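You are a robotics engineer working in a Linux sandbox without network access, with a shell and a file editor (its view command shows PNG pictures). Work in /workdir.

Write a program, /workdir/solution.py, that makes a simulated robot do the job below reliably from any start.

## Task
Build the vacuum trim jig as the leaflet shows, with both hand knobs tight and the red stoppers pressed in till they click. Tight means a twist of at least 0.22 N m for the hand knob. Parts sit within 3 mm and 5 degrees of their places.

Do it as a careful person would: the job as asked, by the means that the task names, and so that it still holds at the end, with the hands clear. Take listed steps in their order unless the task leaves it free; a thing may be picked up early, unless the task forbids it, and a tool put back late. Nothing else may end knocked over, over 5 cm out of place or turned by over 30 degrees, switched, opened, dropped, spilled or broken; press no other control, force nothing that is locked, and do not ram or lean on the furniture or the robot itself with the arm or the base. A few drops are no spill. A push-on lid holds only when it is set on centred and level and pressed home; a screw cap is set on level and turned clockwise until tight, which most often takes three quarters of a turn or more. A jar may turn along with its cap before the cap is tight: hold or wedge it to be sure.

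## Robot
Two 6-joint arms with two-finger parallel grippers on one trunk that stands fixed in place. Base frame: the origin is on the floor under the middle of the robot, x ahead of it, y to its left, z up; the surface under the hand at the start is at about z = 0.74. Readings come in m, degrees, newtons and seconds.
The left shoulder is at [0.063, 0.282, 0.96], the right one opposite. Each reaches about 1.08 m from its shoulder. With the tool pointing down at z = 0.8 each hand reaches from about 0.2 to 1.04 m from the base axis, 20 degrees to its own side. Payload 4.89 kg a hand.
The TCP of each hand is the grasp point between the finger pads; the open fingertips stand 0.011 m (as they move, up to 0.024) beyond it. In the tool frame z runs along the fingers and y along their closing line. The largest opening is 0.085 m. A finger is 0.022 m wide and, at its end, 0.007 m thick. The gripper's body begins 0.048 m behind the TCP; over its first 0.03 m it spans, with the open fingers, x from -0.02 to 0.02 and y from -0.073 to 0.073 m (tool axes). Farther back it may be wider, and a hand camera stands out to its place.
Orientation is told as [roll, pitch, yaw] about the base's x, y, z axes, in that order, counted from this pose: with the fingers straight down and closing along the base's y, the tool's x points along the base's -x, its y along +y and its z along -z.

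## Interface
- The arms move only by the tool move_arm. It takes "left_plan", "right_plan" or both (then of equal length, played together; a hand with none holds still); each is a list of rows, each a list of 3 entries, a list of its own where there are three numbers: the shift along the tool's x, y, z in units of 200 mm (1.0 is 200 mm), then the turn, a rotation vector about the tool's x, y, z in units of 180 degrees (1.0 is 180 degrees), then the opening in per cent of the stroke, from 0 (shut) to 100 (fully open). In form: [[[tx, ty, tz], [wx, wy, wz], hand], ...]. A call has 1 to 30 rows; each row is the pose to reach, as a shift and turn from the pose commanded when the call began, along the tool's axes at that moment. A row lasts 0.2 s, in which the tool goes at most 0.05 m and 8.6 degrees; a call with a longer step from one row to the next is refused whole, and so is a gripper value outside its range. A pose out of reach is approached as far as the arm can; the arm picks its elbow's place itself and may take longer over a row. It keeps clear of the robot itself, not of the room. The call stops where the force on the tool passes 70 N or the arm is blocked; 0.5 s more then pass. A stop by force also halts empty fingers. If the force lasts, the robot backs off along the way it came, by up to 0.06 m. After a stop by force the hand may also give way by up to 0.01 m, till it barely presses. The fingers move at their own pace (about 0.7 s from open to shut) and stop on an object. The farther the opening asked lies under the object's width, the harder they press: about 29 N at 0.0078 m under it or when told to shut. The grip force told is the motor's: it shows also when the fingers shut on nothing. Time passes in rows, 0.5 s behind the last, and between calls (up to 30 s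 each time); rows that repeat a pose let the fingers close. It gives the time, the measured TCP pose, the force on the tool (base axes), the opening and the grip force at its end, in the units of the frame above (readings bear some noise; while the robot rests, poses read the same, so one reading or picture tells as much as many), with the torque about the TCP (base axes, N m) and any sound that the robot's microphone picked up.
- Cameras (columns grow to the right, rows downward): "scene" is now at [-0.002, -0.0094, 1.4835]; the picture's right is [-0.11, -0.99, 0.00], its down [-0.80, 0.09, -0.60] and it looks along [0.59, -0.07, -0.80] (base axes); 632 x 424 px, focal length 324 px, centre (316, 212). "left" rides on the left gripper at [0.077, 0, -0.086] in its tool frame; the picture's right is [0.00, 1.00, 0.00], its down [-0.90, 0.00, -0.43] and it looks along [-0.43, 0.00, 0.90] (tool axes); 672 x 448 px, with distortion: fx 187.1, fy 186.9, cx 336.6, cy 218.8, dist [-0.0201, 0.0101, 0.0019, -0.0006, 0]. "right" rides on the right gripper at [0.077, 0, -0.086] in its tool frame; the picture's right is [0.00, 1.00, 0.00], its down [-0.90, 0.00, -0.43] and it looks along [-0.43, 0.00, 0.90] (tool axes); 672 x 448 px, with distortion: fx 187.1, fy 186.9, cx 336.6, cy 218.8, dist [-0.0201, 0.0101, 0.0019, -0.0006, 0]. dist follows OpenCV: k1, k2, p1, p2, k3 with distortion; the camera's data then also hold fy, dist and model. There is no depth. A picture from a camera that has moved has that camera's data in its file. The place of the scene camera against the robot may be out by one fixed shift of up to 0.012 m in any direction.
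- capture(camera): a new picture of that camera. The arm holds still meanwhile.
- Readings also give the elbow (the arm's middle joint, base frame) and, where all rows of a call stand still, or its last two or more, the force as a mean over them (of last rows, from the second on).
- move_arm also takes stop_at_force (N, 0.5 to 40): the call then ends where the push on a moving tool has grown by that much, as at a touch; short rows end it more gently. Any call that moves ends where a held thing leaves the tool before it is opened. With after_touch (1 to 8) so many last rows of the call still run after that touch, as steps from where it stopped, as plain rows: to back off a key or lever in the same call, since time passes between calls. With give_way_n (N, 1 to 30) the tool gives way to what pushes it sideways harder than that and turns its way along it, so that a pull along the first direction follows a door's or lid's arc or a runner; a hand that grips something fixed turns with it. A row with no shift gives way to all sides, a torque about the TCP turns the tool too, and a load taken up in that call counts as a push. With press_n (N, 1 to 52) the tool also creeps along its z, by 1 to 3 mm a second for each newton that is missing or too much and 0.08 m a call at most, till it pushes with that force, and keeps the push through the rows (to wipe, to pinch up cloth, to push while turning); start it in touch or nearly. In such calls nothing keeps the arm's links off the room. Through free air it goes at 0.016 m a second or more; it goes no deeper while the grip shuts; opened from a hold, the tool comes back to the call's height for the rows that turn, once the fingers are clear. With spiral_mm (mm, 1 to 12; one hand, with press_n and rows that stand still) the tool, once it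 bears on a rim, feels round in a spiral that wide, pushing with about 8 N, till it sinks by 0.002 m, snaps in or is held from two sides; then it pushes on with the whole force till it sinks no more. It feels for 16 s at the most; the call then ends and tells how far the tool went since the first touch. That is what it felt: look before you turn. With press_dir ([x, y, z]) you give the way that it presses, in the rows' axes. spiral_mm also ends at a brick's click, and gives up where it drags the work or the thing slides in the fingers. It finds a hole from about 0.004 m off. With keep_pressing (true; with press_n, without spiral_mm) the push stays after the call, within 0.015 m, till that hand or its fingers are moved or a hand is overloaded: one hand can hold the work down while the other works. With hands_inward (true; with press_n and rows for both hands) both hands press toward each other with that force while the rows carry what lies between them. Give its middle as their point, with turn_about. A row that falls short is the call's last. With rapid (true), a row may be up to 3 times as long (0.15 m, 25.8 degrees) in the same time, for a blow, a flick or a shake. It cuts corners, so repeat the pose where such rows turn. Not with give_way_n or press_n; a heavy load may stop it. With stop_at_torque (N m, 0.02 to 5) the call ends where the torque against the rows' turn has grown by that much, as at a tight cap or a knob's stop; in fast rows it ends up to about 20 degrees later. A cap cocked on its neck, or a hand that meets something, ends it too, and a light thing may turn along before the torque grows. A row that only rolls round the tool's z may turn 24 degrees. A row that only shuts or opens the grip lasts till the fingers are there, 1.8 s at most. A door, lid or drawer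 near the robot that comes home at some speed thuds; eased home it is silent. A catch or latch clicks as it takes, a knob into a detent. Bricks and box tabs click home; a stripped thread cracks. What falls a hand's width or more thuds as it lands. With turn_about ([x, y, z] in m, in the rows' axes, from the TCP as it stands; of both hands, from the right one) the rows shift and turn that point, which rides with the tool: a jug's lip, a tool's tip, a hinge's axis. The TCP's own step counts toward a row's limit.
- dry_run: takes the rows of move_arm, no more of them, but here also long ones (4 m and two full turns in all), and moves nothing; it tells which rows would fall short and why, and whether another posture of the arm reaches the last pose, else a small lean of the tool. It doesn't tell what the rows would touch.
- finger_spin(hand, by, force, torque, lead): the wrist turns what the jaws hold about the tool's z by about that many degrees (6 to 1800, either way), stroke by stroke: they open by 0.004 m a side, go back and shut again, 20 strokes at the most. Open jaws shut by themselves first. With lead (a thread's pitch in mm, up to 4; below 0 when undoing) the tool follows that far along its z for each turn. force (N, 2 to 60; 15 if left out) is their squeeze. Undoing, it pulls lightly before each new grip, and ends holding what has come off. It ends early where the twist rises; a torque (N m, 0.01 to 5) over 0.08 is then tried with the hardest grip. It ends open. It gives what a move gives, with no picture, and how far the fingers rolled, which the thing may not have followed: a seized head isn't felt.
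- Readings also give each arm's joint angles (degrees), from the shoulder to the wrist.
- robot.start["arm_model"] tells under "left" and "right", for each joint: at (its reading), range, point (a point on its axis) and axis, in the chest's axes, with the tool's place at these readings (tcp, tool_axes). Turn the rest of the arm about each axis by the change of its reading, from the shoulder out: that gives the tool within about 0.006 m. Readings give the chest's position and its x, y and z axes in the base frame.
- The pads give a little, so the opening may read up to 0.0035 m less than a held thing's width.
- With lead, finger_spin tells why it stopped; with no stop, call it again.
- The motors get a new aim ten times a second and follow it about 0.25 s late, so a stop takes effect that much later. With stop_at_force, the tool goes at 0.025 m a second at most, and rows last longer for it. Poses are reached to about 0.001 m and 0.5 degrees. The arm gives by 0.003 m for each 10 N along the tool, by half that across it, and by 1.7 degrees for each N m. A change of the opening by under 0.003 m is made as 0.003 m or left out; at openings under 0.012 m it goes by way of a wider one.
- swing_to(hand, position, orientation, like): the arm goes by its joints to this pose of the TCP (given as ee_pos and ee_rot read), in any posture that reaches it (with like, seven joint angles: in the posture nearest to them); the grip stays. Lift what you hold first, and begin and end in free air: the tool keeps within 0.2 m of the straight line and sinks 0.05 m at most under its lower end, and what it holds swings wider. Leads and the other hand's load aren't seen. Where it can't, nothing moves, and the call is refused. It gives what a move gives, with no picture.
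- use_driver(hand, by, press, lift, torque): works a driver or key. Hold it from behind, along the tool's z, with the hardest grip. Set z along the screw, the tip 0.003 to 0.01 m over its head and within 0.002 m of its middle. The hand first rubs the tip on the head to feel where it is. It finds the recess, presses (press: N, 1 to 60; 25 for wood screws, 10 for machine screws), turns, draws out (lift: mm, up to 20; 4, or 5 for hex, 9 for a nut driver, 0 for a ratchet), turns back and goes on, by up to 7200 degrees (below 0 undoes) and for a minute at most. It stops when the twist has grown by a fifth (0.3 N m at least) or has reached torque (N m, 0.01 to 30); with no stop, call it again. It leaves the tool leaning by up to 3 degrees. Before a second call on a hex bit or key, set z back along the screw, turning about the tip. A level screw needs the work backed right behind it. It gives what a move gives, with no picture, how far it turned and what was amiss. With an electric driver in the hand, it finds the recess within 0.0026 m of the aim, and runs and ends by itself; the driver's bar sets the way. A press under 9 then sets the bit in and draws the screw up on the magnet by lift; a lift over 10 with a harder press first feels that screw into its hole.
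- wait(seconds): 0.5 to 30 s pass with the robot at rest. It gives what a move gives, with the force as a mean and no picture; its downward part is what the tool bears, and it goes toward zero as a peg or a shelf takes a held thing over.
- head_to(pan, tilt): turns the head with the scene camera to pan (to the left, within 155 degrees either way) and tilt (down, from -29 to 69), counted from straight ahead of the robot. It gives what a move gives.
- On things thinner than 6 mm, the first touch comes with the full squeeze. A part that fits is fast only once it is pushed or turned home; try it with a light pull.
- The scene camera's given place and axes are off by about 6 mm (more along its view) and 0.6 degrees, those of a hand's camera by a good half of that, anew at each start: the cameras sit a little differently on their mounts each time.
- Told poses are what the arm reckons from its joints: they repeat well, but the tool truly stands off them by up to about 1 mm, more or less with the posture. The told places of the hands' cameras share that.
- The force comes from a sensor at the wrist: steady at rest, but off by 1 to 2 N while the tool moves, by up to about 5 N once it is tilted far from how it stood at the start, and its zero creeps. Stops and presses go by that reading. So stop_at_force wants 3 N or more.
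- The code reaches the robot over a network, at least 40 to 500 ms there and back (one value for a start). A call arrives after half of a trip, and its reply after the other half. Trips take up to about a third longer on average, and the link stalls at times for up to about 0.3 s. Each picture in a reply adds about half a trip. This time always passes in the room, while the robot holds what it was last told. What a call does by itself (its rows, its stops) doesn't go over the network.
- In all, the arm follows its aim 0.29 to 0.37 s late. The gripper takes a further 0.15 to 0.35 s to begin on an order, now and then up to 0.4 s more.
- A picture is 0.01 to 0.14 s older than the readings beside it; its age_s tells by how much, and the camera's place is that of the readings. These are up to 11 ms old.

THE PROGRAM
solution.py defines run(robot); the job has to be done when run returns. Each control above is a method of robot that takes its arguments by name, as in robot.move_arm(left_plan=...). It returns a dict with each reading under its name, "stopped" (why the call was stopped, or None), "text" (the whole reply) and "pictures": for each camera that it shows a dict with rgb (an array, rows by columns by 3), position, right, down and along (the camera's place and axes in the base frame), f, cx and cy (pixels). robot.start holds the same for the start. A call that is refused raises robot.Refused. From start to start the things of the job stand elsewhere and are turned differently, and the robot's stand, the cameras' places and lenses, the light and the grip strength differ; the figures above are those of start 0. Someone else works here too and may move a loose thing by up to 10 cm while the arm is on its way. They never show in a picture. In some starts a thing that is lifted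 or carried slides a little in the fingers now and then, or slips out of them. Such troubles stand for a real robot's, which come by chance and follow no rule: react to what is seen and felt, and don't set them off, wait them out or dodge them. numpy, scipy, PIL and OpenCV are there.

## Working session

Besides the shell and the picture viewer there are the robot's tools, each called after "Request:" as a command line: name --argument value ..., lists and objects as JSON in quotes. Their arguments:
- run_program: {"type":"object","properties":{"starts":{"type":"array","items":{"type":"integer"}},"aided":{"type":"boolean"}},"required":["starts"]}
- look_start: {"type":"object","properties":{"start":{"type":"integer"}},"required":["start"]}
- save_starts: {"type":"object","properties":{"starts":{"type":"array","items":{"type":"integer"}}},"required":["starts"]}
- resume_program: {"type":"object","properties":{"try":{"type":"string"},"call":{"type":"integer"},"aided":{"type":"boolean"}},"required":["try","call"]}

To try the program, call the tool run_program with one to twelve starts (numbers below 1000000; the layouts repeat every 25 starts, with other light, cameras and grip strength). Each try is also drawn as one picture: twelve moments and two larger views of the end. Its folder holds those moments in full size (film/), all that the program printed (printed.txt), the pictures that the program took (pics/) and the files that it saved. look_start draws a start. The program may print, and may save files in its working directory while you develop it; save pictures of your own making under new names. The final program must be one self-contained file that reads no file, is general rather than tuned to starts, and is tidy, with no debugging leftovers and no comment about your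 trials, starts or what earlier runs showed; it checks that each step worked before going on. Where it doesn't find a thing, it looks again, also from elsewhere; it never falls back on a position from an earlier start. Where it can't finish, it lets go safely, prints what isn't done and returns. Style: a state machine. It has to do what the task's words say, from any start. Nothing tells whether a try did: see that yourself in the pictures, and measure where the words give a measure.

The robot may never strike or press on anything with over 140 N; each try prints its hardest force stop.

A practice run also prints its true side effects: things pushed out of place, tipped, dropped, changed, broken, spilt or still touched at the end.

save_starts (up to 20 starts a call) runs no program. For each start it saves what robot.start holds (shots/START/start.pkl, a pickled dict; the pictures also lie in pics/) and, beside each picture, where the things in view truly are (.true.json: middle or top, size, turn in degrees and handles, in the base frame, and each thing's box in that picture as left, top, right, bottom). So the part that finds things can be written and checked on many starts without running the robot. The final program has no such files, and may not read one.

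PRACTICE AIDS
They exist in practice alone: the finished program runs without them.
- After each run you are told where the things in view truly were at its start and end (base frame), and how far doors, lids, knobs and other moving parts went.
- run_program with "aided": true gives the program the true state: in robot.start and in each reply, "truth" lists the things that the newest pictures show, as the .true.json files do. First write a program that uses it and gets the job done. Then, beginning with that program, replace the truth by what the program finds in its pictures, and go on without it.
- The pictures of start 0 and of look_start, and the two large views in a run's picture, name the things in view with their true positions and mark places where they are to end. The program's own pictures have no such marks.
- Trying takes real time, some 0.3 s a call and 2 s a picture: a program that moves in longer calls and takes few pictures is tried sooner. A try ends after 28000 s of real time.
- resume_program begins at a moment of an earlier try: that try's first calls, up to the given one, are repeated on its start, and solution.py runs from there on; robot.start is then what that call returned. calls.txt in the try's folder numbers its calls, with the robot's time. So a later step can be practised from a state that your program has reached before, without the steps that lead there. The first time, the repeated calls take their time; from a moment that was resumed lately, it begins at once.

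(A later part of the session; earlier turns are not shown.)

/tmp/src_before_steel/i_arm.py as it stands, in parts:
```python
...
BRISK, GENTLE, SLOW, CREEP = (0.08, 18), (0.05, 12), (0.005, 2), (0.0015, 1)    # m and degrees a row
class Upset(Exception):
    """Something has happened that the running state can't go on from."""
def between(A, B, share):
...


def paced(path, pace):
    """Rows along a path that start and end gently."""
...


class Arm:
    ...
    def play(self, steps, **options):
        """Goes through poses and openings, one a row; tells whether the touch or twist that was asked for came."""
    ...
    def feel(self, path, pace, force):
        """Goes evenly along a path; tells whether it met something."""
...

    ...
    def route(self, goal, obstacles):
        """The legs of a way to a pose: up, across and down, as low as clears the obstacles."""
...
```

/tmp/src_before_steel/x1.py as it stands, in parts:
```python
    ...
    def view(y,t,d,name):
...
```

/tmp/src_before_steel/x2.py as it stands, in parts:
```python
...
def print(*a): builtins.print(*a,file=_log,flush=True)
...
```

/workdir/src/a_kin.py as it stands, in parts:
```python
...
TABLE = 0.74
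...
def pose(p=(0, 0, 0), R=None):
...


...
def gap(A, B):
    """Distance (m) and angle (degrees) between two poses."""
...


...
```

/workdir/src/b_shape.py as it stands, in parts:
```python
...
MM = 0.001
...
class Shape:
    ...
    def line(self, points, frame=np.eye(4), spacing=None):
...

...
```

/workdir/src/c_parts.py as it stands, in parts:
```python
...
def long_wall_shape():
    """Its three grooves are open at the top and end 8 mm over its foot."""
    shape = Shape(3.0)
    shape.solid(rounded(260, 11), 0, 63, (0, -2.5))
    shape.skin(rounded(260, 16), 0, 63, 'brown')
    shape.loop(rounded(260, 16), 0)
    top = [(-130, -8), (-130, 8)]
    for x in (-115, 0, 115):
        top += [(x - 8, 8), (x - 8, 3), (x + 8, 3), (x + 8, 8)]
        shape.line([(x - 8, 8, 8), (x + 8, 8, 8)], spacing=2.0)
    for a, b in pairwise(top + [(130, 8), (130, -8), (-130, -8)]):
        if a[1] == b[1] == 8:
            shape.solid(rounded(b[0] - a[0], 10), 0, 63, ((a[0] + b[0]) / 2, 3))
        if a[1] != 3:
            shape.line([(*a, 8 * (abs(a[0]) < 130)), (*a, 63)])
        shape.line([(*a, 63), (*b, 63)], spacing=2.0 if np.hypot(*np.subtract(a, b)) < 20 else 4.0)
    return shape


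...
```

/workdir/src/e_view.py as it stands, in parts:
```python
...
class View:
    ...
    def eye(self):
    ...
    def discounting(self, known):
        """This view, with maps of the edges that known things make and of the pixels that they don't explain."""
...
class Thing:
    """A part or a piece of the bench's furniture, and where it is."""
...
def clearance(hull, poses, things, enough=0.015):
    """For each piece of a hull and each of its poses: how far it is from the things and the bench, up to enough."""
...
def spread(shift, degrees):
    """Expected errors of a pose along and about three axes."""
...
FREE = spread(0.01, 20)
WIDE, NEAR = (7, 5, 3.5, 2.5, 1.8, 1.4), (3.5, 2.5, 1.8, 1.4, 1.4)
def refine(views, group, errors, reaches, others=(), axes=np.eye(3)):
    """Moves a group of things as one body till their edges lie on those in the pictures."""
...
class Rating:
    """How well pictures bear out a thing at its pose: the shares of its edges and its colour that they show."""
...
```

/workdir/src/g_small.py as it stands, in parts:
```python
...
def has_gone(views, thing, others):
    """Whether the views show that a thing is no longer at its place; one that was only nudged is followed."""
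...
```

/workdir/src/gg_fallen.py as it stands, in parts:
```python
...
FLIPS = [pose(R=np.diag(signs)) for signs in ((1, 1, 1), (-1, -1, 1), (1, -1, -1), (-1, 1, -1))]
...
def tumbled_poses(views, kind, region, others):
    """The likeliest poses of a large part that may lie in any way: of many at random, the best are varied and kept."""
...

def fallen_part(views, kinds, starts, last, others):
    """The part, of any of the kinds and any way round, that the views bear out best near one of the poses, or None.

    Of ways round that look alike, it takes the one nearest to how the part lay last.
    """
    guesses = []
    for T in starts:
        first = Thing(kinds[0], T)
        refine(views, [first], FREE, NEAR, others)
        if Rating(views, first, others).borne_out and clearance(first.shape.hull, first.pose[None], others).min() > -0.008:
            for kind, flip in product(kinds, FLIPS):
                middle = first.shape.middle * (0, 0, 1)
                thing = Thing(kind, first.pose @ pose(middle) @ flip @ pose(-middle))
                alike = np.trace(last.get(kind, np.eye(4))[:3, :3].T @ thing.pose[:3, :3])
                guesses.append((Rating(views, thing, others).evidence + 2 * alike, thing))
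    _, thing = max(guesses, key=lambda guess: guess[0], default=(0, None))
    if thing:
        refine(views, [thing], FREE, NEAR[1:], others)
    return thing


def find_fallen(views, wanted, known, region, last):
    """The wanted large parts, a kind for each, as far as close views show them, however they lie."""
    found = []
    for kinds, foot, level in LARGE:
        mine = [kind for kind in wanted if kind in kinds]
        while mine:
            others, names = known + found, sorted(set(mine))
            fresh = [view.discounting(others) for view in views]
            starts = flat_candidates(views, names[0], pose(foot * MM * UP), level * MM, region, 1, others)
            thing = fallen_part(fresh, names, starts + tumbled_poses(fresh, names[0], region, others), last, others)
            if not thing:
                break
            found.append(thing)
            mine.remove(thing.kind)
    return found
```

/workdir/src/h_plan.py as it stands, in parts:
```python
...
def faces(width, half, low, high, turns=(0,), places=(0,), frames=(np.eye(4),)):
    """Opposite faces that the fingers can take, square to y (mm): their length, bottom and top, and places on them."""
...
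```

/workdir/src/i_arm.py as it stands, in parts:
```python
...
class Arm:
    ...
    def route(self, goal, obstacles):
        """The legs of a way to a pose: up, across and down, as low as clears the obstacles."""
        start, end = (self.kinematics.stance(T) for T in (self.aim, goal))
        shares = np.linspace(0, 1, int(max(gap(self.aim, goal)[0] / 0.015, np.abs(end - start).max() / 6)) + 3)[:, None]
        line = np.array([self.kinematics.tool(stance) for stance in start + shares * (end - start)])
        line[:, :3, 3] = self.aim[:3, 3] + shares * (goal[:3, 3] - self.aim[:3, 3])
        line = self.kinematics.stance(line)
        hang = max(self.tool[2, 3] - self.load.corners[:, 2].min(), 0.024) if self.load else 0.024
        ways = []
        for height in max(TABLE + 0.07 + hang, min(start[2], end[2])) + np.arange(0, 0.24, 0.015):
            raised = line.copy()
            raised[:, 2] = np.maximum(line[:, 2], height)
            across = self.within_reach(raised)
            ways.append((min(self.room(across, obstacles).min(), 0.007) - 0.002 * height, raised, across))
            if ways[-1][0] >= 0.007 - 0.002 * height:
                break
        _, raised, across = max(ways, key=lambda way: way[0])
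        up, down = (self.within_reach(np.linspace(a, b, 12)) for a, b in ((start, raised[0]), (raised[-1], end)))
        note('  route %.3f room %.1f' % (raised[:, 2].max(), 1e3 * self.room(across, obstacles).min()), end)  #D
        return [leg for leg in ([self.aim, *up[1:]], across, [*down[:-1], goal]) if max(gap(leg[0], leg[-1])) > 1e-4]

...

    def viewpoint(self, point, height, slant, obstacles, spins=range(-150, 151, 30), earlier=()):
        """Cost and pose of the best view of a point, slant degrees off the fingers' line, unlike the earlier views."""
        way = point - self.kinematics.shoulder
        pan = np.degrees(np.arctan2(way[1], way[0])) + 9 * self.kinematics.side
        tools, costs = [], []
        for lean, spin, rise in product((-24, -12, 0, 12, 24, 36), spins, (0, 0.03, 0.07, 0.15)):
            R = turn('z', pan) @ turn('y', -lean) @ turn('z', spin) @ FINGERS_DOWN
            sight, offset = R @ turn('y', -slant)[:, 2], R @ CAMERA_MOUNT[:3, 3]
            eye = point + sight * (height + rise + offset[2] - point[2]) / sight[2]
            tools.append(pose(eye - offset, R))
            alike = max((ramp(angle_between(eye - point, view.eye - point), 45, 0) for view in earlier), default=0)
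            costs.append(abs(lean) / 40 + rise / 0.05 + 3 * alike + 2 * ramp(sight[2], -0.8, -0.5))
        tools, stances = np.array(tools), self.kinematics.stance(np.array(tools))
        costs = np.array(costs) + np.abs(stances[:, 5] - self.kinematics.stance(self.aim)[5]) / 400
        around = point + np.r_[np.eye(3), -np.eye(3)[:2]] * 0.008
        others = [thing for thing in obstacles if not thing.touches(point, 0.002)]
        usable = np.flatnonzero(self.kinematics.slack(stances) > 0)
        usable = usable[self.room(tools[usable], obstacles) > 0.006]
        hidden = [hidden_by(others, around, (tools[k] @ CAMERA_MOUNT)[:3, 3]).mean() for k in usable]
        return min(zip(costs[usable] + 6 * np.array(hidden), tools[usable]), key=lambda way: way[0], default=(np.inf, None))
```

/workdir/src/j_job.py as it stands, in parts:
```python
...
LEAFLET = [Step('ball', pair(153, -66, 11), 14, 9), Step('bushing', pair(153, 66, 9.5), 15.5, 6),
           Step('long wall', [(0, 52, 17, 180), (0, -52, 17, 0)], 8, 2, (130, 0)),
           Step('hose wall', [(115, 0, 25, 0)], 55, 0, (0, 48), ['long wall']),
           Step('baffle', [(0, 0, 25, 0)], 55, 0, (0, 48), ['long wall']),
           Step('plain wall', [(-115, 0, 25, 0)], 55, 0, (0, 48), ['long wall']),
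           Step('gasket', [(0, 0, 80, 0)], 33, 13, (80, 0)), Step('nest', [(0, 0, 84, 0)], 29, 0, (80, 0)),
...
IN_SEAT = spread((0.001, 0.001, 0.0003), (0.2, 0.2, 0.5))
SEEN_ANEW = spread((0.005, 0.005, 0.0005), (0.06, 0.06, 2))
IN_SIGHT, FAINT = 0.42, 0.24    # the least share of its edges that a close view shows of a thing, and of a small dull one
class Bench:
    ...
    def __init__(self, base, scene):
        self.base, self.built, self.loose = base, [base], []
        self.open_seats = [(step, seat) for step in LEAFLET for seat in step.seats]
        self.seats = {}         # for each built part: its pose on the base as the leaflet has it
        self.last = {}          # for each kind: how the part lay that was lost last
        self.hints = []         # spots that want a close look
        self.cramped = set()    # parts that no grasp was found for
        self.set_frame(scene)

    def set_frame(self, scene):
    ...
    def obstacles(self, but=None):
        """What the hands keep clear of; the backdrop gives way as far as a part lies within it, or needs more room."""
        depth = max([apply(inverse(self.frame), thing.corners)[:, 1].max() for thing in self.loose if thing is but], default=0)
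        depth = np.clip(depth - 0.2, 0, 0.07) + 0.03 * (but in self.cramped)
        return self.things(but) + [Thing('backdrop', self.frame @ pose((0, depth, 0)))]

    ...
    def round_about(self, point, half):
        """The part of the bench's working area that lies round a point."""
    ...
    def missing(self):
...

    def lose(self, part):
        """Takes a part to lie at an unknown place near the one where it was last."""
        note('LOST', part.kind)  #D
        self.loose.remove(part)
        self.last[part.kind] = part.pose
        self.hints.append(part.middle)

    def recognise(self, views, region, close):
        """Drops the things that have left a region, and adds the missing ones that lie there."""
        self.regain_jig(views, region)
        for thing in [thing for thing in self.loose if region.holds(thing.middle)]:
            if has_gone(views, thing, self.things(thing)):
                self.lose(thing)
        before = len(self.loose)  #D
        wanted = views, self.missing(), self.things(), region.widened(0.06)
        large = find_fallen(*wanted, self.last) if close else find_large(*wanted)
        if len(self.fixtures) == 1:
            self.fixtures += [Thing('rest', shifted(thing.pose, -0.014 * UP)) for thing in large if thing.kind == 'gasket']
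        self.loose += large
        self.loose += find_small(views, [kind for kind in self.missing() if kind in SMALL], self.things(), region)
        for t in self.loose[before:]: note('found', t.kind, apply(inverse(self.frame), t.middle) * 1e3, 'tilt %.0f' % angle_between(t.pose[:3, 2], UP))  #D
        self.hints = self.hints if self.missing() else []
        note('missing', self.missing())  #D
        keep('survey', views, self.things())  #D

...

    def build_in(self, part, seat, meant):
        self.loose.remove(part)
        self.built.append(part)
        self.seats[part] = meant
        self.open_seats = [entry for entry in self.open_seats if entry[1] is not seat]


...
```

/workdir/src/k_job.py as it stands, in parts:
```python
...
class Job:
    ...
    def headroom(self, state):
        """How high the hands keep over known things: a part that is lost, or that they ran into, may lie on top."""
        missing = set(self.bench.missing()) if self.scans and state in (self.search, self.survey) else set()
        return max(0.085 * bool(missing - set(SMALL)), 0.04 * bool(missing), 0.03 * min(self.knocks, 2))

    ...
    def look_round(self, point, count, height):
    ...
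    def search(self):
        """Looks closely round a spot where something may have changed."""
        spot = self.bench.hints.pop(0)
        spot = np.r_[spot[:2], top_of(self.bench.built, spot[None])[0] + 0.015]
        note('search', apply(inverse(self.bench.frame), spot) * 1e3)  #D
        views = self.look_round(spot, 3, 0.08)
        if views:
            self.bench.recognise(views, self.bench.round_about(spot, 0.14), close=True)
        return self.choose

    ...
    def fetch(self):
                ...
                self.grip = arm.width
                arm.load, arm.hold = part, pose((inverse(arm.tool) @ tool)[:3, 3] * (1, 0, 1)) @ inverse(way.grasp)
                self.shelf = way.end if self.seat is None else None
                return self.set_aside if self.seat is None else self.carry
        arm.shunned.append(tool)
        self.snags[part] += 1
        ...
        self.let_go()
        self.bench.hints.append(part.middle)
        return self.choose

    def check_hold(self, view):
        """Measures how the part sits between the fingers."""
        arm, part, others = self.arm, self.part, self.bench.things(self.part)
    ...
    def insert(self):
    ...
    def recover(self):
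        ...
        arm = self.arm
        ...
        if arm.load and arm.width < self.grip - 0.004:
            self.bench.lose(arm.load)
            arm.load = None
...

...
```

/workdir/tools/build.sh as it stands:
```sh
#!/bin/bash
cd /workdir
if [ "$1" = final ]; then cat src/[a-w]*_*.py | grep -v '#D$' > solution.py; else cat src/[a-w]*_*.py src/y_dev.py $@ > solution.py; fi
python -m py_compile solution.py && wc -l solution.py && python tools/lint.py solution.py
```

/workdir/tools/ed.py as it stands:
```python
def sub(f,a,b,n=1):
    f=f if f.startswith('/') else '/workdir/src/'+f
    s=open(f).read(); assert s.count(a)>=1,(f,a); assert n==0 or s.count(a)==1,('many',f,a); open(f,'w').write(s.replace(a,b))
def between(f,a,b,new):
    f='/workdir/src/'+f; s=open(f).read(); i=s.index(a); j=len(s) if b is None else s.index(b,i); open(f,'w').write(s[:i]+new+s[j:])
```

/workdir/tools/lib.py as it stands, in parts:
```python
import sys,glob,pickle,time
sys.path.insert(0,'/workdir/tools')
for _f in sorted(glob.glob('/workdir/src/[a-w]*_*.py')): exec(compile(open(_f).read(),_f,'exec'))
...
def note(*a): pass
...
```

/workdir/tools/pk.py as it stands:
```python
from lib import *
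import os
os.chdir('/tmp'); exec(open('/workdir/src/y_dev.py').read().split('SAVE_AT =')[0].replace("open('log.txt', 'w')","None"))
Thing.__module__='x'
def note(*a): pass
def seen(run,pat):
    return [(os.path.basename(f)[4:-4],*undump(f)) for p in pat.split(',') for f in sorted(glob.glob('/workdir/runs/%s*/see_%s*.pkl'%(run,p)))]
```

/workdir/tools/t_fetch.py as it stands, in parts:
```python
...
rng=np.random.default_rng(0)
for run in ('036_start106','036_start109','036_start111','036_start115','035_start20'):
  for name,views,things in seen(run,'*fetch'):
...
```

```bash
cd /workdir; cat > /tmp/p.py <<'EOF'
import sys; sys.path.insert(0,'/workdir/tools')
from ed import *
sub('c_parts.py',"""        shape.line([(x - 8, 8, 8), (x + 8, 8, 8)], spacing=2.0)
""","""        shape.line([(x - 8, 8, 8), (x + 8, 8, 8)], spacing=2.0)
        groove = (np.abs(shape.faces[:, :3] / MM - (x, 8, 63)) < (8, 5, 55)).all(1)
        shape.colours[groove] = np.where(shape.faces[groove, 4] > 0.5, 'wood', None)
""")
between('gg_fallen.py','def fallen_part','def find_fallen','''def way_round(views, first, kinds, last, others):
    """The part, of any of the kinds and any way round in the place of a first guess, that the views bear out best.

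    Of ways round that look alike, it takes the one nearest to how the part lay last. Gives the evidence and the part.
    """
    guesses, middle = [], first.shape.middle * (0, 0, 1)
    for kind, flip in product(kinds, FLIPS):
        thing = Thing(kind, first.pose @ pose(middle) @ flip @ pose(-middle))
        alike = np.trace(last.get(kind, np.eye(4))[:3, :3].T @ thing.pose[:3, :3])
        guesses.append((Rating(views, thing, others).evidence + 2 * alike, thing))
    return max(guesses, key=lambda guess: guess[0])


def fallen_part(views, kinds, starts, last, others):
    """The part that the views bear out best near one of the poses, or None; it rests on something and lies in nothing."""
    guesses = []
    for T in starts:
        first = Thing(kinds[0], T)
        refine(views, [first], FREE, NEAR, others)
        room = clearance(first.shape.hull, first.pose[None], others).min()
        if Rating(views, first, others).borne_out and room < 0.014 and (room > -0.008 or kinds[0] in ('gasket', 'nest')):
            guesses.append(way_round(views, first, kinds, last, others))
    _, thing = max(guesses, key=lambda guess: guess[0], default=(0, None))
    if thing:
        refine(views, [thing], FREE, NEAR[1:], others)
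    return thing


''')
sub('gg_fallen.py',"""            thing = fallen_part(fresh, names, starts + tumbled_poses(fresh, names[0], region, others), last, others)
""","""            starts += [last[kind] for kind in names if kind in last] + tumbled_poses(fresh, names[0], region, others)
            thing = fallen_part(fresh, names, starts, last, others)
""")
sub('j_job.py',"""        self.hints = []         # spots that want a close look
""","""        self.hints = []         # spots that want a close look
        self.doubted = []       # lost parts that may yet stand where they were
        self.put_down = None    # a part that has not been looked at since it left the hand
""")
sub('j_job.py',"return self.things(but) + [Thing('backdrop'","return self.things(but) + self.doubted + [Thing('backdrop'")
sub('j_job.py','''    def lose(self, part):
        """Takes a part to lie at an unknown place near the one where it was last."""
        note('LOST', part.kind)  #D
        self.loose.remove(part)
''','''    def lose(self, part, surely=False):
        """Takes a part to lie at an unknown place near the one where it was last."""
        note('LOST', part.kind)  #D
        self.loose.remove(part)
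        self.doubted += [] if surely else [part]
''')
sub('j_job.py','''            if has_gone(views, thing, self.things(thing)):
                self.lose(thing)
''','''            others = self.things(thing)
            if has_gone(views, thing, others):
                self.lose(thing)
            elif thing is self.put_down:
                was = thing.pose  #D
                refine(views, [thing], PUT_DOWN, WIDE, others)
                thing.pose = way_round(views, thing, [thing.kind], {thing.kind: thing.pose}, others)[1].pose
                note('put down', thing.kind, gap(was, thing.pose), 'edges %.2f' % Rating(views, thing, others).edges)  #D
        self.doubted, self.put_down = [], None
''')
sub('j_job.py',"SEEN_ANEW = ","PUT_DOWN = spread((0.005, 0.005, 0.0005), (0.3, 0.3, 4))\nSEEN_ANEW = ")
sub('j_job.py','''    def build_in(self''','''    def fallen_into_seat(self, views):
        """A lost part that the views show in a seat that is to be filled next, and that seat; or None."""
        step, things = self.open_seats[0][0], self.things()
        if step.kind in self.missing() and step.kind != 'knob':
            views = [view.discounting(things) for view in views]
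            for seat in [seat for mine, seat in self.open_seats if mine is step]:
                part = Thing(step.kind, self.base.pose @ seat)
                refine(views, [part], IN_SEAT, NEAR, things)
                rating = Rating(views, part, things)
                if rating.borne_out and rating.edges > 0.5 and rating.length > 30:
                    return part, seat

    def build_in(self''')
sub('k_job.py','''        if views:
            self.bench.recognise(views, self.bench.round_about(spot, 0.14), close=True)
''','''        if found := self.bench.fallen_into_seat(views):
            self.part, self.seat = found
            note('IN ITS SEAT', self.part.kind)  #D
            self.bench.loose.append(self.part)
            self.bench.doubted = []
            return self.verify
        if views:
            self.bench.recognise(views, self.bench.round_about(spot, 0.14), close=True)
''')
sub('k_job.py','''        views = self.look_round(spot, 3, 0.08)
        if found := self.bench.fallen_into_seat(views):''','''        views = self.look_round(spot, 3, 0.08)
        if views and (found := self.bench.fallen_into_seat(views)):''')
sub('k_job.py','''            self.bench.hints.append(part.middle)
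        return self.choose

    # ---- states: fitting''','''            self.bench.hints.append(part.middle)
            self.bench.put_down = part
        return self.choose

    # ---- states: fitting''')
sub('k_job.py',"self.bench.lose(arm.load)","self.bench.lose(arm.load, surely=True)")
sub('k_job.py',"0.03 * min(self.knocks, 2)","0.03 * min(self.knocks, 4)")
sub('i_arm.py',"""        for height in max(TABLE + 0.07 + hang, min(start[2], end[2])) + np.arange(0, 0.24, 0.015):
""","""        lowest = max(TABLE + 0.07 + hang, (max if self.headroom else min)(start[2], end[2]))
        for height in lowest + np.arange(0, 0.24, 0.015):
""")
between('i_arm.py',"        return [leg for leg in ([self.aim, *up[1:]]","    def viewpoint",'''        return [self.aim, *up[1:]], across, [*down[:-1], goal]

    def travel(self, goal, obstacles):
        """Goes to a pose over the obstacles; where unseen things may lie about, it feels its way down."""
        *legs, down = self.route(goal, obstacles)
        wary, calls = self.headroom and down[0][2, 3] > goal[2, 3] + 0.001, [[]]
        for leg in legs + ([] if wary else [down]):
            rows = paced(leg, GENTLE if self.load else BRISK) if max(gap(leg[0], leg[-1])) > 1e-4 else []
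            if len(calls[-1]) + len(rows) > 30:
                calls.append([])
            calls[-1] += rows
        for rows in calls:
            self.play(rows, rapid=True)
        if wary and self.feel(down[1:], (0.04, 8), 12):
            raise Upset('the hand has met something')

''')
EOF
python /tmp/p.py; grep -n "def has_gone" -A14 src/g_small.py; cd tools; export OMP_NUM_THREADS=1 OPENBLAS_NUM_THREADS=1; python t_flip.py '0[0-3]*fetch' 039_start0 039_start14 039_start3 039_start21 > /tmp/o1 & python t_flip.py '0[0-3]*survey' 039_start0 039_start14  > /tmp/o2; wait; cat /tmp/o1 /tmp/o2 | grep long | sed 's/039_start//'
```

```text
239:def has_gone(views, thing, others):
240-    """Whether the views show that a thing is no longer at its place; one that was only nudged is followed."""
241-    views = views_of(views, thing.middle, 3, others) if thing.kind in SMALL else nearest_views(views, thing, 3)
242-    if not views:
243-        return False
244-    nudged = Thing(thing.kind, thing.pose)
245-    refine(views, [nudged], NUDGED, NEAR, others)
246-    rating = Rating(views, nudged, others)
247-    if rating.length > 20 and rating.edges > 0.55:
248-        thing.pose = nudged.pose
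249-    return rating.length > 20 and (rating.edges < 0.38 or rating.colour < 0.35)
0 0069_fetch long wall tilt 0 e 0.81 [  0. -58. -30. -23.]
0 0082_fetch long wall tilt 91 e 0.68 [   0. -127. -124.  -25.]
0 0098_fetch long wall tilt 90 e 0.36 [   0. -109.  -31.  -42.]
0 0117_fetch long wall tilt 84 e 0.79 [   0. -174. -181.    1.]
0 0132_fetch long wall tilt 90 e 0.72 [ 0. -1.  8. 11.]
0 0204_fetch long wall tilt 0 e 0.68 [ 0. -1. 36. 35.]
0 0311_fetch long wall tilt 0 e 0.64 [ 0.  3. 40. 36.]
0 0363_fetch long wall tilt 90 e 0.65 [   0. -186. -176.  -58.]
0 0379_fetch long wall tilt 90 e 0.80 [  0. -33.   1.   4.]
0 0393_fetch long wall tilt 0 e 0.86 [  0. -36.  -2.   7.]
14 0069_fetch long wall tilt 0 e 0.85 [  0. -53. -13.  -0.]
14 0082_fetch long wall tilt 0 e 0.87 [  0. -50. -16.  -5.]
14 0098_fetch long wall tilt 0 e 0.87 [  0. -64. -20.  -9.]
14 0112_fetch long wall tilt 89 e 0.65 [   0. -191. -194.   -5.]
14 0127_fetch long wall tilt 90 e 0.77 [ 0. -9. 19. 24.]
3 0069_fetch long wall tilt 0 e 0.81 [  0. -53. -17.  -8.]
3 0082_fetch long wall tilt 0 e 0.86 [  0. -66. -30. -18.]
3 0098_fetch long wall tilt 0 e 0.87 [  0. -24.  -1.   2.]
3 0113_fetch long wall tilt 0 e 0.79 [  0. -40.  -8.  -1.]
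3 0125_fetch long wall tilt 1 e 0.79 [  0. -43.  -8.  -2.]
21 0069_fetch long wall tilt 0 e 0.72 [  0. -48. -17. -12.]
21 0082_fetch long wall tilt 0 e 0.72 [  0. -51. -20. -12.]
21 0096_fetch long wall tilt 0 e 0.76 [  0. -86. -53. -43.]
21 0109_fetch long wall tilt 1 e 0.82 [  0. -27.   8.  13.]
0 0080_survey long wall tilt 91 e 0.72 [   0. -181. -188. -116.]
0 0080_survey long wall tilt 89 e 0.78 [   0. -180. -209. -120.]
0 0095_survey long wall tilt 90 e 0.51 [   0. -496. -522.  -28.]
0 0095_survey long wall tilt 89 e 0.00 [0. 0. 0. 0.]
0 0114_survey long wall tilt 89 e 0.00 [0. 0. 0. 0.]
0 0114_survey long wall tilt 84 e 0.54 [   0. -420. -434.    1.]
0 0130_survey long wall tilt 89 e 0.77 [   0.  -97. -118.  -55.]
0 0130_survey long wall tilt 90 e 0.47 [   0. -212. -192.   15.]
0 0202_survey long wall tilt 89 e 0.70 [   0. -157. -172.  -81.]
0 0309_survey long wall tilt 89 e 0.69 [   0. -152. -165.  -70.]
0 0361_survey long wall tilt 90 e 0.76 [   0. -261. -270. -153.]
0 0376_survey long wall tilt 90 e 0.63 [   0. -236. -213.  -76.]
14 0109_survey long wall tilt 89 e 0.58 [   0. -368. -350.  -10.]
14 0125_survey long wall tilt 90 e 0.66 [   0. -385. -322.   56.]
```

```bash
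cd /workdir/tools; export OMP_NUM_THREADS=1 OPENBLAS_NUM_THREADS=1; cat > t_adopt.py <<'EOF'
from pk import *
from collections import defaultdict
P,N=defaultdict(list),defaultdict(list)
for run in ('036_start106','036_start109','036_start111','036_start115'):
  for name,views,things in seen(run,'*seated'):
    base=things[0]; part=things[-1]; others=things[:-1]
    def rate(kind,T,oth):
        w=[views[0].discounting(oth)]; th=Thing(kind,T); refine(w,[th],IN_SEAT,NEAR,oth); r=Rating(w,th,oth); return r.edges,r.colour,r.length,r.borne_out
    P[part.kind].append(rate(part.kind,part.pose,others))
    k=[s.kind for s in LEAFLET].index(part.kind)
    for step in LEAFLET[k:k+2]:
        for seat in step.seats:
            T=base.pose@seat
            if not any(t.kind==step.kind and gap(t.pose,T)[0]<0.04 for t in things):
                r=rate(step.kind,T,things)
                if r[2]>10: N[step.kind].append(r)
for k in P:
    print(k,'pos',' '.join('%.2f/%.0f%s'%(e,l,'*'*int(b)) for e,c,l,b in P[k])); print('    neg',' '.join('%.2f/%.0f%s'%(e,l,'*'*int(b)) for e,c,l,b in N[k]))
EOF
(python t_adopt.py > /tmp/o3; python t_fall.py 0/ 12/ > /tmp/o1) & python t_fall.py 17/ 24/ > /tmp/o2; wait; cat /tmp/o3 /tmp/o1 /tmp/o2 | cut -c1-200
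```

```text
   0.0 began Sat Dec 26 17:14:28 2026
ball pos 0.63/27* 0.67/23* 0.75/26* 0.73/27* 0.57/26* 0.52/25 0.17/20 0.15/26
    neg 0.05/40 0.12/12 0.07/32
bushing pos 0.86/34* 0.85/42* 0.85/36* 0.89/37* 0.82/38* 0.80/35*
    neg 0.09/13 0.20/17 0.16/19 0.06/25 0.17/26 0.07/27
long wall pos 0.82/122* 0.71/121* 0.82/143* 0.86/139* 0.74/128* 0.69/119*
    neg 0.08/190 0.04/138 0.05/25 0.07/70 0.10/151 0.08/115 0.07/171 0.06/189 0.06/171 0.12/215 0.05/186 0.09/96 0.11/188
hose wall pos 0.74/74* 0.77/76* 0.70/72*
    neg 0.02/100 0.14/21 0.14/19 0.16/25 0.19/12 0.09/125
baffle pos 0.79/32* 0.93/39* 0.85/41*
    neg 0.03/138 0.07/141 0.07/133
plain wall pos 0.68/33* 0.92/55* 0.60/34*
    neg 0.04/51 0.12/52 0.12/58
gasket pos 0.81/156* 0.87/223* 0.73/225*
    neg 0.07/325 0.06/269 0.04/326
nest pos 0.71/380* 0.76/385* 0.63/404*
    neg 0.15/464 0.07/482 0.08/475
ring pos 0.79/36* 0.77/36* 0.93/25* 0.92/25* 0.60/37* 0.60/35*
    neg 0.11/41 0.07/29 0.07/53 0.05/21 0.07/38 0.04/27 0.05/27 0.10/38 0.08/48
knob pos 0.57/47* 0.46/39* 0.55/46* 0.53/44* 0.31/40 0.37/49
    neg 0.03/51 0.03/115 0.06/75 0.07/45 0.04/50 0.06/108 0.07/57 0.04/60 0.03/101 0.04/65 0.02/89 0.06/110 0.06/50 0.03/63 0.05/60
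dowel pos 0.48/13* 0.42/14 0.48/14* 0.52/10* 0.49/11*
    neg 0.10/12 0.04/14 0.02/16 0.02/14 0.02/13 0.06/17 0.09/13 0.11/12 0.02/15 0.02/17 0.06/15 0.03/17
stopper pos 0.82/26* 0.81/23* 0.90/15* 0.89/15*
    neg 0.02/22 0.08/30 0.01/22 0.05/23 0.05/26 0.01/24 0.04/36 0.06/15 0.13/14 0.09/14 0.11/20 0.02/18
crown pos 0.95/211* 0.96/181*
    neg 0.04/117 0.04/134 0.06/36 0.07/126
   0.0 began Sat Dec 26 17:14:44 2026
0/083 long wall  | long wall [1. 0. 1.] t0/0 y0 e0.75 c0.82   5s
0/099 long wall  | long wall [1. 1. 0.] t91/90 y-1 e0.72 c0.94   5s
0/116 hose wall  | hose wall [-1. -0.  0.] t41/42 y0 e0.78 c1.00   4s
0/132 baffle  | baffle [-1. -1. -0.] t89/90 y85 e0.76 c0.99 | plain wall [-1. -1.  0.] t1/0 y-180 e0.77 c1.00   6s
0/149 plain wall  | plain wall [0. 1. 1.] t74/107 y-0 e0.72 c1.00 LOST ['plain wall'] 6s
0/165 gasket  | gasket [ 1.  1. -0.] t5/5 y-180 e0.77 c0.95 LOST ['plain wall'] 10s
0/181 nest  | nest [ 1. -1. -0.] t0/0 y-0 e0.80 c0.86 LOST ['plain wall'] 8s
0/198 crown  | crown [-0. -0.  0.] t0/0 y-180 e0.86 c0.98 LOST ['plain wall'] 6s
12/083 long wall  | long wall [ 0.  2. -1.] t90/90 y-0 e0.74 c0.98 | long wall [1. 1. 1.] t75/73 y0 e0.70 c0.93   10s
12/102 hose wall  | hose wall [ 1. -1. -1.] t133/133 y0 e0.70 c0.99   4s
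12/118 baffle  | baffle [ 2. -1.  0.] t4/0 y180 e0.65 c0.99   3s
12/135 plain wall  | plain wall [-0. -0.  1.] t86/86 y-1 e0.68 c1.00 | baffle [-0. -0.  0.] t0/0 y180 e0.77 c0.99 | hose wall [-0. -1. -0.] t134/133 y-0 e0.64 c0.99   10s
12/153 nest  | nest [-0. -0. -0.] t5/5 y-0 e0.83 c0.93   5s
   0.0 began Sat Dec 26 17:14:28 2026
17/083 long wall  | long wall [-0.  0.  1.] t1/0 y-0 e0.77 c0.89   5s
17/099 long wall  | long wall [0. 0. 1.] t0/0 y0 e0.72 c0.84   5s
17/116 hose wall  | hose wall [ 0. -0.  1.] t0/0 y-0 e0.70 c0.97   4s
17/133 baffle  | baffle [0. 0. 1.] t0/0 y179 e0.72 c0.97   3s
17/149 plain wall  | plain wall [-1.  0.  0.] t91/90 y-179 e0.61 c1.00   3s
17/165 gasket  | gasket [-0.  0. -0.] t0/0 y180 e0.69 c0.99   6s
17/181 nest  | nest [0. 0. 0.] t0/0 y0 e0.77 c0.87   5s
17/197 crown  | crown [0. 1. 0.] t12/12 y179 e0.85 c0.97   3s
24/083 long wall  | long wall [-0. -0.  1.] t0/0 y-0 e0.83 c0.91   5s
24/099 long wall  | long wall [-0.  0.  1.] t0/0 y0 e0.84 c0.95   5s
24/116 hose wall  | baffle [-1.  1.  0.] t90/90 y-29 e0.75 c1.00 | hose wall [-1.  1. -2.] t87/90 y-8 e0.54 c0.99 | plain wall [-2.  1.  1.] t90/90 y-96 e0.67 c1.00   11s
24/137 gasket  | gasket [-0. -0. -0.] t7/8 y180 e0.77 c0.99   6s
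24/153 nest  | nest [ 1. -1.  0.] t0/0 y1 e0.84 c0.86   5s
```

```bash
cd /workdir; cat > /tmp/p.py <<'EOF'
import sys; sys.path.insert(0,'/workdir/tools')
from ed import *
sub('j_job.py',"if rating.borne_out and rating.edges > 0.5 and rating.length > 30:","if rating.edges > IN_SIGHT and rating.length > 25:")
EOF
python /tmp/p.py; tools/build.sh; cd tools; export OMP_NUM_THREADS=1 OPENBLAS_NUM_THREADS=1; cat t_plan.py; (time python t_plan.py 0 3 12 14 > /tmp/o1) 2>&1 | grep real & python t_plan.py 16 17 21 24 > /tmp/o2; wait; cat /tmp/o1 /tmp/o2 | cut -c1-420
```

```text
2789 solution.py
undefined {}
unused ['_', '__getattr__', '__init__', 'gloss', 'persistent_id', 'persistent_load', 'pics', 'wrap']
from lib import *
import lib
class R:
    Refused=KeyError
def make(s):
    d=calibrated(s); r=R(); r.start=d['start']; job=Job(r)
    job.arms=[a for a in job.arms if np.linalg.norm((a.kinematics.shoulder-d['base'][:3,3])[:2])<0.97]
    W=[Thing(*k) for f in('big','small') for k in pickle.load(open(f'/workdir/view/{f}{s}.pkl','rb'))]
    for t in W:
        if t.kind in SMALL and t.corners[:,2].min()<TABLE and abs(t.pose[2,2])<0.9: t.pose=shifted(t.pose,(TABLE-t.corners[:,2].min())*UP)
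    b=Bench.__new__(Bench); b.base=next(t for t in W if t.kind=='base'); b.built=[b.base]; b.frame=d['bench']; pass
    b.fixtures=[t for t in W if t.kind in('leaflet','rest')]; b.loose=[t for t in W if t.kind not in('base','leaflet','rest')]; b.seats={}; b.cramped=set(); b.hints=[]; b.last={}
    b.open_seats=[(step, seat) for step in LEAFLET for seat in step.seats]; job.bench=b
    return job
if __name__=='__main__':
  for s in map(int,sys.argv[1:]):
    job=make(s); b=job.bench; t0=time.time(); line=''; hop=0; slow=0
    while b.open_seats:
        step=job.step=b.open_seats[0][0]; mine=[t for t in b.loose if t.kind==step.kind]
        if not mine: line+=' | no '+step.kind; b.open_seats.pop(0); continue
        t1=time.time(); job.setbacks=0; job.failure=None; job.choose(); th=job.part; early=th.kind!=step.kind; line+=' EARLY'*early
        nxt=job.plan(); tr=job.transfer; slow=max(slow,time.time()-t1); kind=th.kind
        tl=lambda T:angle_between((T@tr.grasp)[:3,2],-UP)
        relay=job.seat is None
        if tr.cost>5.5 or relay: line+=' | %s %s %.1f t%.0f/%.0f'%(kind,tr.arm.hand[0],tr.cost,tl(tr.start),tl(tr.end))+(' R%.0f>%.0f'%(angle_between(tr.start[:3,2],UP),angle_between(tr.end[:3,2],UP)) if relay else '')
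        if nxt!=job.fetch or hop>4:
            line+=' BAD'
            if early or job.snags[th]<2 and hop<=4: continue
            job.seat=b.open_seats[0][1]; th.pose=b.base.pose@job.seat; b.build_in(th,job.seat,job.seat); hop=0; continue
        if relay:
            hop+=1; th.pose=tr.end; tilt=angle_between(th.pose[:3,2],UP); want=min(RESTING_TILTS.get(kind,(0,)),key=lambda t:abs(t-tilt))
            if abs(want-tilt)>3 and kind in SMALL:
                line+=' falls%d'%want
                if kind=='knob': th.pose=pose(th.pose[:3,3],turn('z',40)@turn('x',want))
                else: ax=unit(np.cross(UP,th.pose[:3,2])); th.pose=pose(th.pose[:3,3],from_rotvec(ax*np.radians(want-tilt))@th.pose[:3,:3])
            th.pose=shifted(th.pose,(TABLE-th.corners[:,2].min())*UP); continue
        hop=0; th.pose=shifted(tr.end,-job.drop*UP); b.build_in(th,job.seat,job.seat)
        if kind=='nest':
            tools=[pose(apply(b.base.pose, seat[:3, 3] + 0.055 * UP), FINGERS_DOWN) for st, seat in b.open_seats if st.kind == 'knob']
            sh=shift_into_reach(b.base,b.frame[:3,3],np.array(tools),job.arms,[t for t in job.obstacles() if t not in b.built])
            if sh.any(): line+=' | shift %.0f'%(np.linalg.norm(sh)*1e3); b.move_jig(shifted(b.base.pose,sh))
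    print(s,'%.0fs/%.0f'%(time.time()-t0,slow),line,flush=True)
real	0m0.585sTraceback (most recent call last):
  File "/workdir/tools/t_plan.py", line 21, in <module>
    t1=time.time(); job.setbacks=0; job.failure=None; job.choose(); th=job.part; early=th.kind!=step.kind; line+=' EARLY'*early
                                                      ~~~~~~~~~~^^
  File "/workdir/src/k_job.py", line 172, in choose
    mine = [thing for thing in self.bench.loose if self.shut_in(thing)] or [t for t in self.bench.loose if t.kind == kind]
                                                   ~~~~~~~~~~~~^^^^^^^
  File "/workdir/src/k_job.py", line 185, in shut_in
    fixed = [thing for thing in self.obstacles(part) if thing not in bench.loose]
                                ~~~~~~~~~~~~~~^^^^^^
  File "/workdir/src/k_job.py", line 50, in obstacles
    return self.bench.obstacles(but) if self.bench else []
           ~~~~~~~~~~~~~~~~~~~~^^^^^
  File "/workdir/src/j_job.py", line 69, in obstacles
    return self.things(but) + self.doubted + [Thing('backdrop', self.frame @ pose((0, depth, 0)))]
                              ^^^^^^^^^^^^
AttributeError: 'Bench' object has no attribute 'doubted'
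```

```bash
cd /workdir/tools; export OMP_NUM_THREADS=1 OPENBLAS_NUM_THREADS=1; sed -i 's/b.hints=\[\]; b.last={}/b.hints=[]; b.last={}; b.doubted=[]; b.put_down=None/' t_plan.py; python t_plan.py 0 3 12 14 > /tmp/o1 & python t_plan.py 16 17 21 24 > /tmp/o2; wait; cat /tmp/o1 /tmp/o2 | cut -c1-420
```

```text
0 45s/7  | ball r 6.5 t32/60 | long wall l 1.8 t20/20 R0>0 | knob l 5.7 t57/45 R102>0 | knob r 1.3 t3/3 R102>102 | knob r 5.5 t57/45 R102>0
3 98s/22  | long wall l 1.5 t20/20 R0>0 | gasket l 5.3 t30/30 R0>0 | shift 41 | knob r 7.0 t30/60 R87>0 | knob l 5.5 t57/45 R102>0 | stopper l 1.9 t0/0 R180>180 | stopper r 6.5 t45/45 R180>90 falls69 | stopper r 2.9 t39/30 R69>0
12 39s/6  | knob r 1.3 t3/3 R102>102 | knob r 5.5 t57/45 R102>0 | stopper l 3.5 t0/0 R69>69
14 83s/22  | knob r 2.7 t12/12 R88>102 | knob r 5.1 t30/19 R81>102 | knob l 5.6 t57/45 R102>0 | knob r 5.6 t57/45 R102>0 | dowel r 2.1 t3/0 R93>90 | dowel r 9.5 t60/30
16 75s/21  EARLY | dowel r 3.2 t30/30 R0>0 | no ball | long wall l 2.3 t30/30 R0>0 | plain wall r 1.1 t0/0 R0>0 | shift 40 | knob l 2.6 t8/12 R89>102 | knob l 1.6 t0/0 R180>180 | knob r 5.4 t60/18 R180>102 | knob r 5.5 t57/45 R102>0 | knob r 5.6 t57/45 R102>0 | stopper l 7.6 t30/45
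17 52s/7  EARLY | ring l 2.8 t15/15 R0>0 | knob r 4.5 t19/19 R102>102 | knob l 1.3 t3/3 R102>102 | knob r 5.5 t57/45 R102>0 | knob r 5.5 t57/45 R102>0
21 47s/6  | plain wall l inf t50/50 BAD | plain wall r 4.2 t30/30 R0>0 | knob l 6.5 t15/63 R180>102 | knob l 3.2 t34/12 R89>102 | knob r 5.7 t42/60 R102>0 | knob r 5.5 t57/45 R102>0
24 47s/6  | shift 25 | knob r 2.0 t12/12 R102>102 | knob r 4.3 t48/12 R92>102 | knob r 5.5 t57/45 R102>0 | knob r 5.6 t57/45 R102>0
```

Request:
run_program --starts '[100,103,114,116]'

```text
start 100: the program ran to its end; ended at 1116 s after 569 calls; force stops 0; side effects: none; picture: runs/040_start100/film.png
truly, at the start (base frame, m): jig base middle [0.815, 0.033, 0.797], turned -135.0 degrees; long wall middle [1.017, 0.231, 0.771], turned 130.0 degrees; long wall middle [0.97, 0.194, 0.771], turned 131.0 degrees; plain end wall middle [0.705, -0.23, 0.767], turned -81.0 degrees; holed baffle middle [0.656, -0.186, 0.767], turned 143.0 degrees; hose end wall middle [0.809, -0.329, 0.767], turned 124.0 degrees; fiber gasket middle [1.074, 0.363, 0.756], turned -48.0 degrees; resin nest middle [0.451, -0.245, 0.754], turned 109.0 degrees; crown block middle [0.513, -0.05, 0.751], turned -132.0 degrees; dowel pin middle [0.69, 0.244, 0.757], turned -81.0 degrees; spacer ring middle [0.783, 0.273, 0.764], turned -126.0 degrees; tooling ball middle [0.545, 0.017, 0.748], turned 130.0 degrees; flanged bushing middle [0.562, 0.107, 0.752], turned 157.0 degrees; dowel pin middle [0.815, 0.312, 0.757], turned -36.0 degrees; spacer ring middle [0.833, 0.246, 0.764], turned -132.0 degrees; tooling ball middle [0.501, 0.046, 0.76], turned -36.0 degrees
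truly, at the end (base frame, m): jig base middle [0.816, 0.032, 0.797], turned -135.0 degrees; long wall middle [0.853, -0.006, 0.788], turned 45.0 degrees; long wall middle [0.779, 0.068, 0.788], turned -135.0 degrees; hose end wall middle [0.727, -0.057, 0.792], turned -135.0 degrees; resin nest middle [0.816, 0.032, 0.838], turned -135.0 degrees; crown block middle [0.816, 0.031, 0.863], turned -135.0 degrees; dowel pin middle [0.836, 0.051, 0.853], turned -82.0 degrees; spacer ring middle [0.873, 0.088, 0.841], turned -152.0 degrees; tooling ball middle [0.661, -0.029, 0.771], turned 169.0 degrees; dowel pin middle [0.797, 0.012, 0.853], turned -48.0 degrees; spacer ring middle [0.759, -0.025, 0.841], turned -122.0 degrees; tooling ball middle [0.878, 0.186, 0.771], turned -29.0 degrees; flanged bushing middle [0.754, -0.123, 0.762], turned -140.0 degrees; hand knob middle [0.873, 0.088, 0.861], turned -63.0 degrees; port stopper middle [0.838, 0.098, 0.837], turned 76.0 degrees; hand knob middle [0.759, -0.025, 0.861], turned -70.0 degrees

start 103: the program ran to its end; ended at 2232 s after 1061 calls; force stops 0; side effects: none; picture: runs/040_start103/film.png
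truly, at the start (base frame, m): jig base middle [0.849, -0.068, 0.797], turned 48.0 degrees; long wall middle [1.004, 0.191, 0.771], turned -43.0 degrees; long wall middle [1.0, 0.099, 0.771], turned -54.0 degrees; plain end wall middle [0.728, -0.314, 0.767], turned 128.0 degrees; holed baffle middle [0.562, -0.236, 0.767], turned -108.0 degrees; hose end wall middle [0.666, -0.384, 0.767], turned 43.0 degrees; fiber gasket middle [1.102, 0.272, 0.756], turned -39.0 degrees; resin nest middle [0.441, -0.279, 0.754], turned -47.0 degrees; crown block middle [0.54, -0.092, 0.751], turned -14.0 degrees; dowel pin middle [0.811, 0.283, 0.757], turned 84.0 degrees; tooling ball middle [0.832, 0.246, 0.76], turned 161.0 degrees; flanged bushing middle [0.706, -0.229, 0.752], turned 154.0 degrees; dowel pin middle [0.859, 0.124, 0.757], turned 136.0 degrees; spacer ring middle [0.764, 0.193, 0.764], turned -17.0 degrees; tooling ball middle [0.865, 0.33, 0.76], turned -120.0 degrees; flanged bushing middle [0.756, 0.039, 0.752], turned -34.0 degrees
truly, at the end (base frame, m): jig base middle [0.848, -0.069, 0.797], turned 48.0 degrees; long wall middle [0.905, -0.12, 0.773], turned 47.0 degrees; long wall middle [0.801, -0.026, 0.796], turned -132.0 degrees; plain end wall middle [0.768, -0.152, 0.784], turned 137.0 degrees; holed baffle middle [0.866, -0.043, 0.772], turned 121.0 degrees; hose end wall middle [0.923, 0.014, 0.792], turned 25.0 degrees; fiber gasket middle [0.919, 0.21, 0.759], turned 31.0 degrees; resin nest middle [0.441, -0.279, 0.754], turned -47.0 degrees; crown block middle [0.54, -0.092, 0.751], turned -14.0 degrees; dowel pin middle [0.811, 0.283, 0.757], turned 84.0 degrees; spacer ring middle [1.032, 0.202, 0.745], turned 165.0 degrees;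 flanged bushing middle [0.902, 0.089, 0.762], turned -172.0 degrees; dowel pin middle [0.86, 0.127, 0.745], turned 164.0 degrees; spacer ring middle [0.764, 0.193, 0.764], turned -17.0 degrees; flanged bushing middle [0.696, -0.138, 0.762], turned -49.0 degrees; hand knob middle [0.683, 0.115, 0.769], turned 10.0 degrees
Not done (the jig is not where it was): gasket, nest, ring, ring, knob, knob, dowel, dowel, stopper, stopper, crown

start 114: the program ran to its end; ended at 1580 s after 720 calls; force stops 0; side effects: none; picture: runs/040_start114/film.png
truly, at the start (base frame, m): jig base middle [0.553, 0.0, 0.797], turned -90.0 degrees; long wall middle [0.503, 0.292, 0.771], turned -4.0 degrees; long wall middle [0.534, 0.238, 0.771], turned -3.0 degrees; plain end wall middle [0.629, -0.298, 0.767], turned -8.0 degrees; holed baffle middle [0.752, -0.264, 0.767], turned -43.0 degrees; hose end wall middle [0.52, -0.232, 0.767], turned -118.0 degrees; fiber gasket middle [0.464, 0.43, 0.756], turned 10.0 degrees; resin nest middle [0.465, -0.47, 0.754], turned -82.0 degrees; crown block middle [0.388, -0.261, 0.751], turned -89.0 degrees; dowel pin middle [0.313, -0.113, 0.745], turned -72.0 degrees; spacer ring middle [0.311, -0.051, 0.745], turned 168.0 degrees; tooling ball middle [0.3, -0.101, 0.76], turned -70.0 degrees; flanged bushing middle [0.333, -0.183, 0.752], turned 171.0 degrees; dowel pin middle [0.379, 0.235, 0.757], turned -135.0 degrees; spacer ring middle [0.346, 0.075, 0.764], turned 105.0 degrees; tooling ball middle [0.412, 0.176, 0.765], turned 71.0 degrees
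truly, at the end (base frame, m): jig base middle [0.552, 0.0, 0.797], turned -90.0 degrees; long wall middle [0.604, 0.0, 0.788], turned 90.0 degrees; long wall middle [0.499, 0.0, 0.788], turned -90.0 degrees; fiber gasket middle [0.551, 0.0, 0.822], turned -90.0 degrees; resin nest middle [0.552, 0.001, 0.838], turned -90.0 degrees; crown block middle [0.552, 0.0, 0.863], turned -90.0 degrees; dowel pin middle [0.552, 0.029, 0.853], turned -40.0 degrees; spacer ring middle [0.551, -0.079, 0.841], turned 171.0 degrees; tooling ball middle [0.485, -0.153, 0.771], turned -69.0 degrees; flanged bushing middle [0.617, -0.153, 0.762], turned 148.0 degrees; dowel pin middle [0.552, -0.027, 0.853], turned -162.0 degrees; tooling ball middle [0.486, 0.153, 0.771], turned 79.0 degrees; hand knob middle [0.551, -0.08, 0.861], turned 110.0 degrees; port stopper middle [0.52, 0.063, 0.837], turned -115.0 degrees; hand knob middle [0.552, 0.08, 0.861], turned 158.0 degrees; port stopper middle [0.52, -0.061, 0.837], turned 85.0 degrees

start 116: the program ran to its end; ended at 1090 s after 445 calls; force stops 0; side effects: none; picture: runs/040_start116/film.png
truly, at the start (base frame, m): jig base middle [0.851, -0.073, 0.797], turned -135.0 degrees; long wall middle [1.027, 0.159, 0.771], turned -50.0 degrees; long wall middle [0.976, 0.123, 0.771], turned -45.0 degrees; plain end wall middle [0.719, -0.385, 0.767], turned -44.0 degrees; holed baffle middle [0.851, -0.273, 0.767], turned -20.0 degrees; hose end wall middle [0.628, -0.202, 0.767], turned -133.0 degrees; fiber gasket middle [1.059, 0.281, 0.756], turned -47.0 degrees; resin nest middle [0.553, -0.385, 0.754], turned -133.0 degrees; crown block middle [0.543, -0.133, 0.751], turned -133.0 degrees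; dowel pin middle [0.847, 0.223, 0.757], turned 75.0 degrees; spacer ring middle [0.712, 0.145, 0.745], turned 83.0 degrees; tooling ball middle [0.932, 0.124, 0.76], turned -31.0 degrees; flanged bushing middle [0.699, -0.259, 0.752], turned 41.0 degrees; dowel pin middle [1.03, -0.081, 0.757], turned 86.0 degrees; spacer ring middle [0.643, -0.055, 0.764], turned -140.0 degrees; tooling ball middle [0.698, -0.069, 0.756], turned -129.0 degrees
truly, at the end (base frame, m): jig base middle [0.851, -0.073, 0.797], turned -135.0 degrees; long wall middle [1.027, 0.159, 0.771], turned -50.0 degrees; long wall middle [0.976, 0.123, 0.771], turned -45.0 degrees; plain end wall middle [0.719, -0.385, 0.767], turned -44.0 degrees; holed baffle middle [0.851, -0.273, 0.767], turned -20.0 degrees; hose end wall middle [0.628, -0.202, 0.767], turned -133.0 degrees; fiber gasket middle [1.059, 0.281, 0.756], turned -47.0 degrees; resin nest middle [0.553, -0.385, 0.754], turned -133.0 degrees; crown block middle [0.543, -0.133, 0.751], turned -133.0 degrees; dowel pin middle [0.847, 0.223, 0.757], turned 75.0 degrees; spacer ring middle [0.712, 0.145, 0.745], turned 83.0 degrees; tooling ball middle [0.932, 0.124, 0.76], turned -31.0 degrees; flanged bushing middle [0.699, -0.259, 0.752], turned 41.0 degrees; dowel pin middle [1.03, -0.081, 0.757], turned 86.0 degrees; spacer ring middle [0.643, -0.055, 0.764], turned -141.0 degrees; tooling ball middle [0.912, 0.082, 0.771], turned -101.0 degrees
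Not done (the hand finds no way to take the ball): ball, bushing, bushing, long wall, long wall, hose wall, baffle, plain wall, gasket, nest, ring, ring, knob, knob, dowel, dowel, stopper, stopper, crown
```

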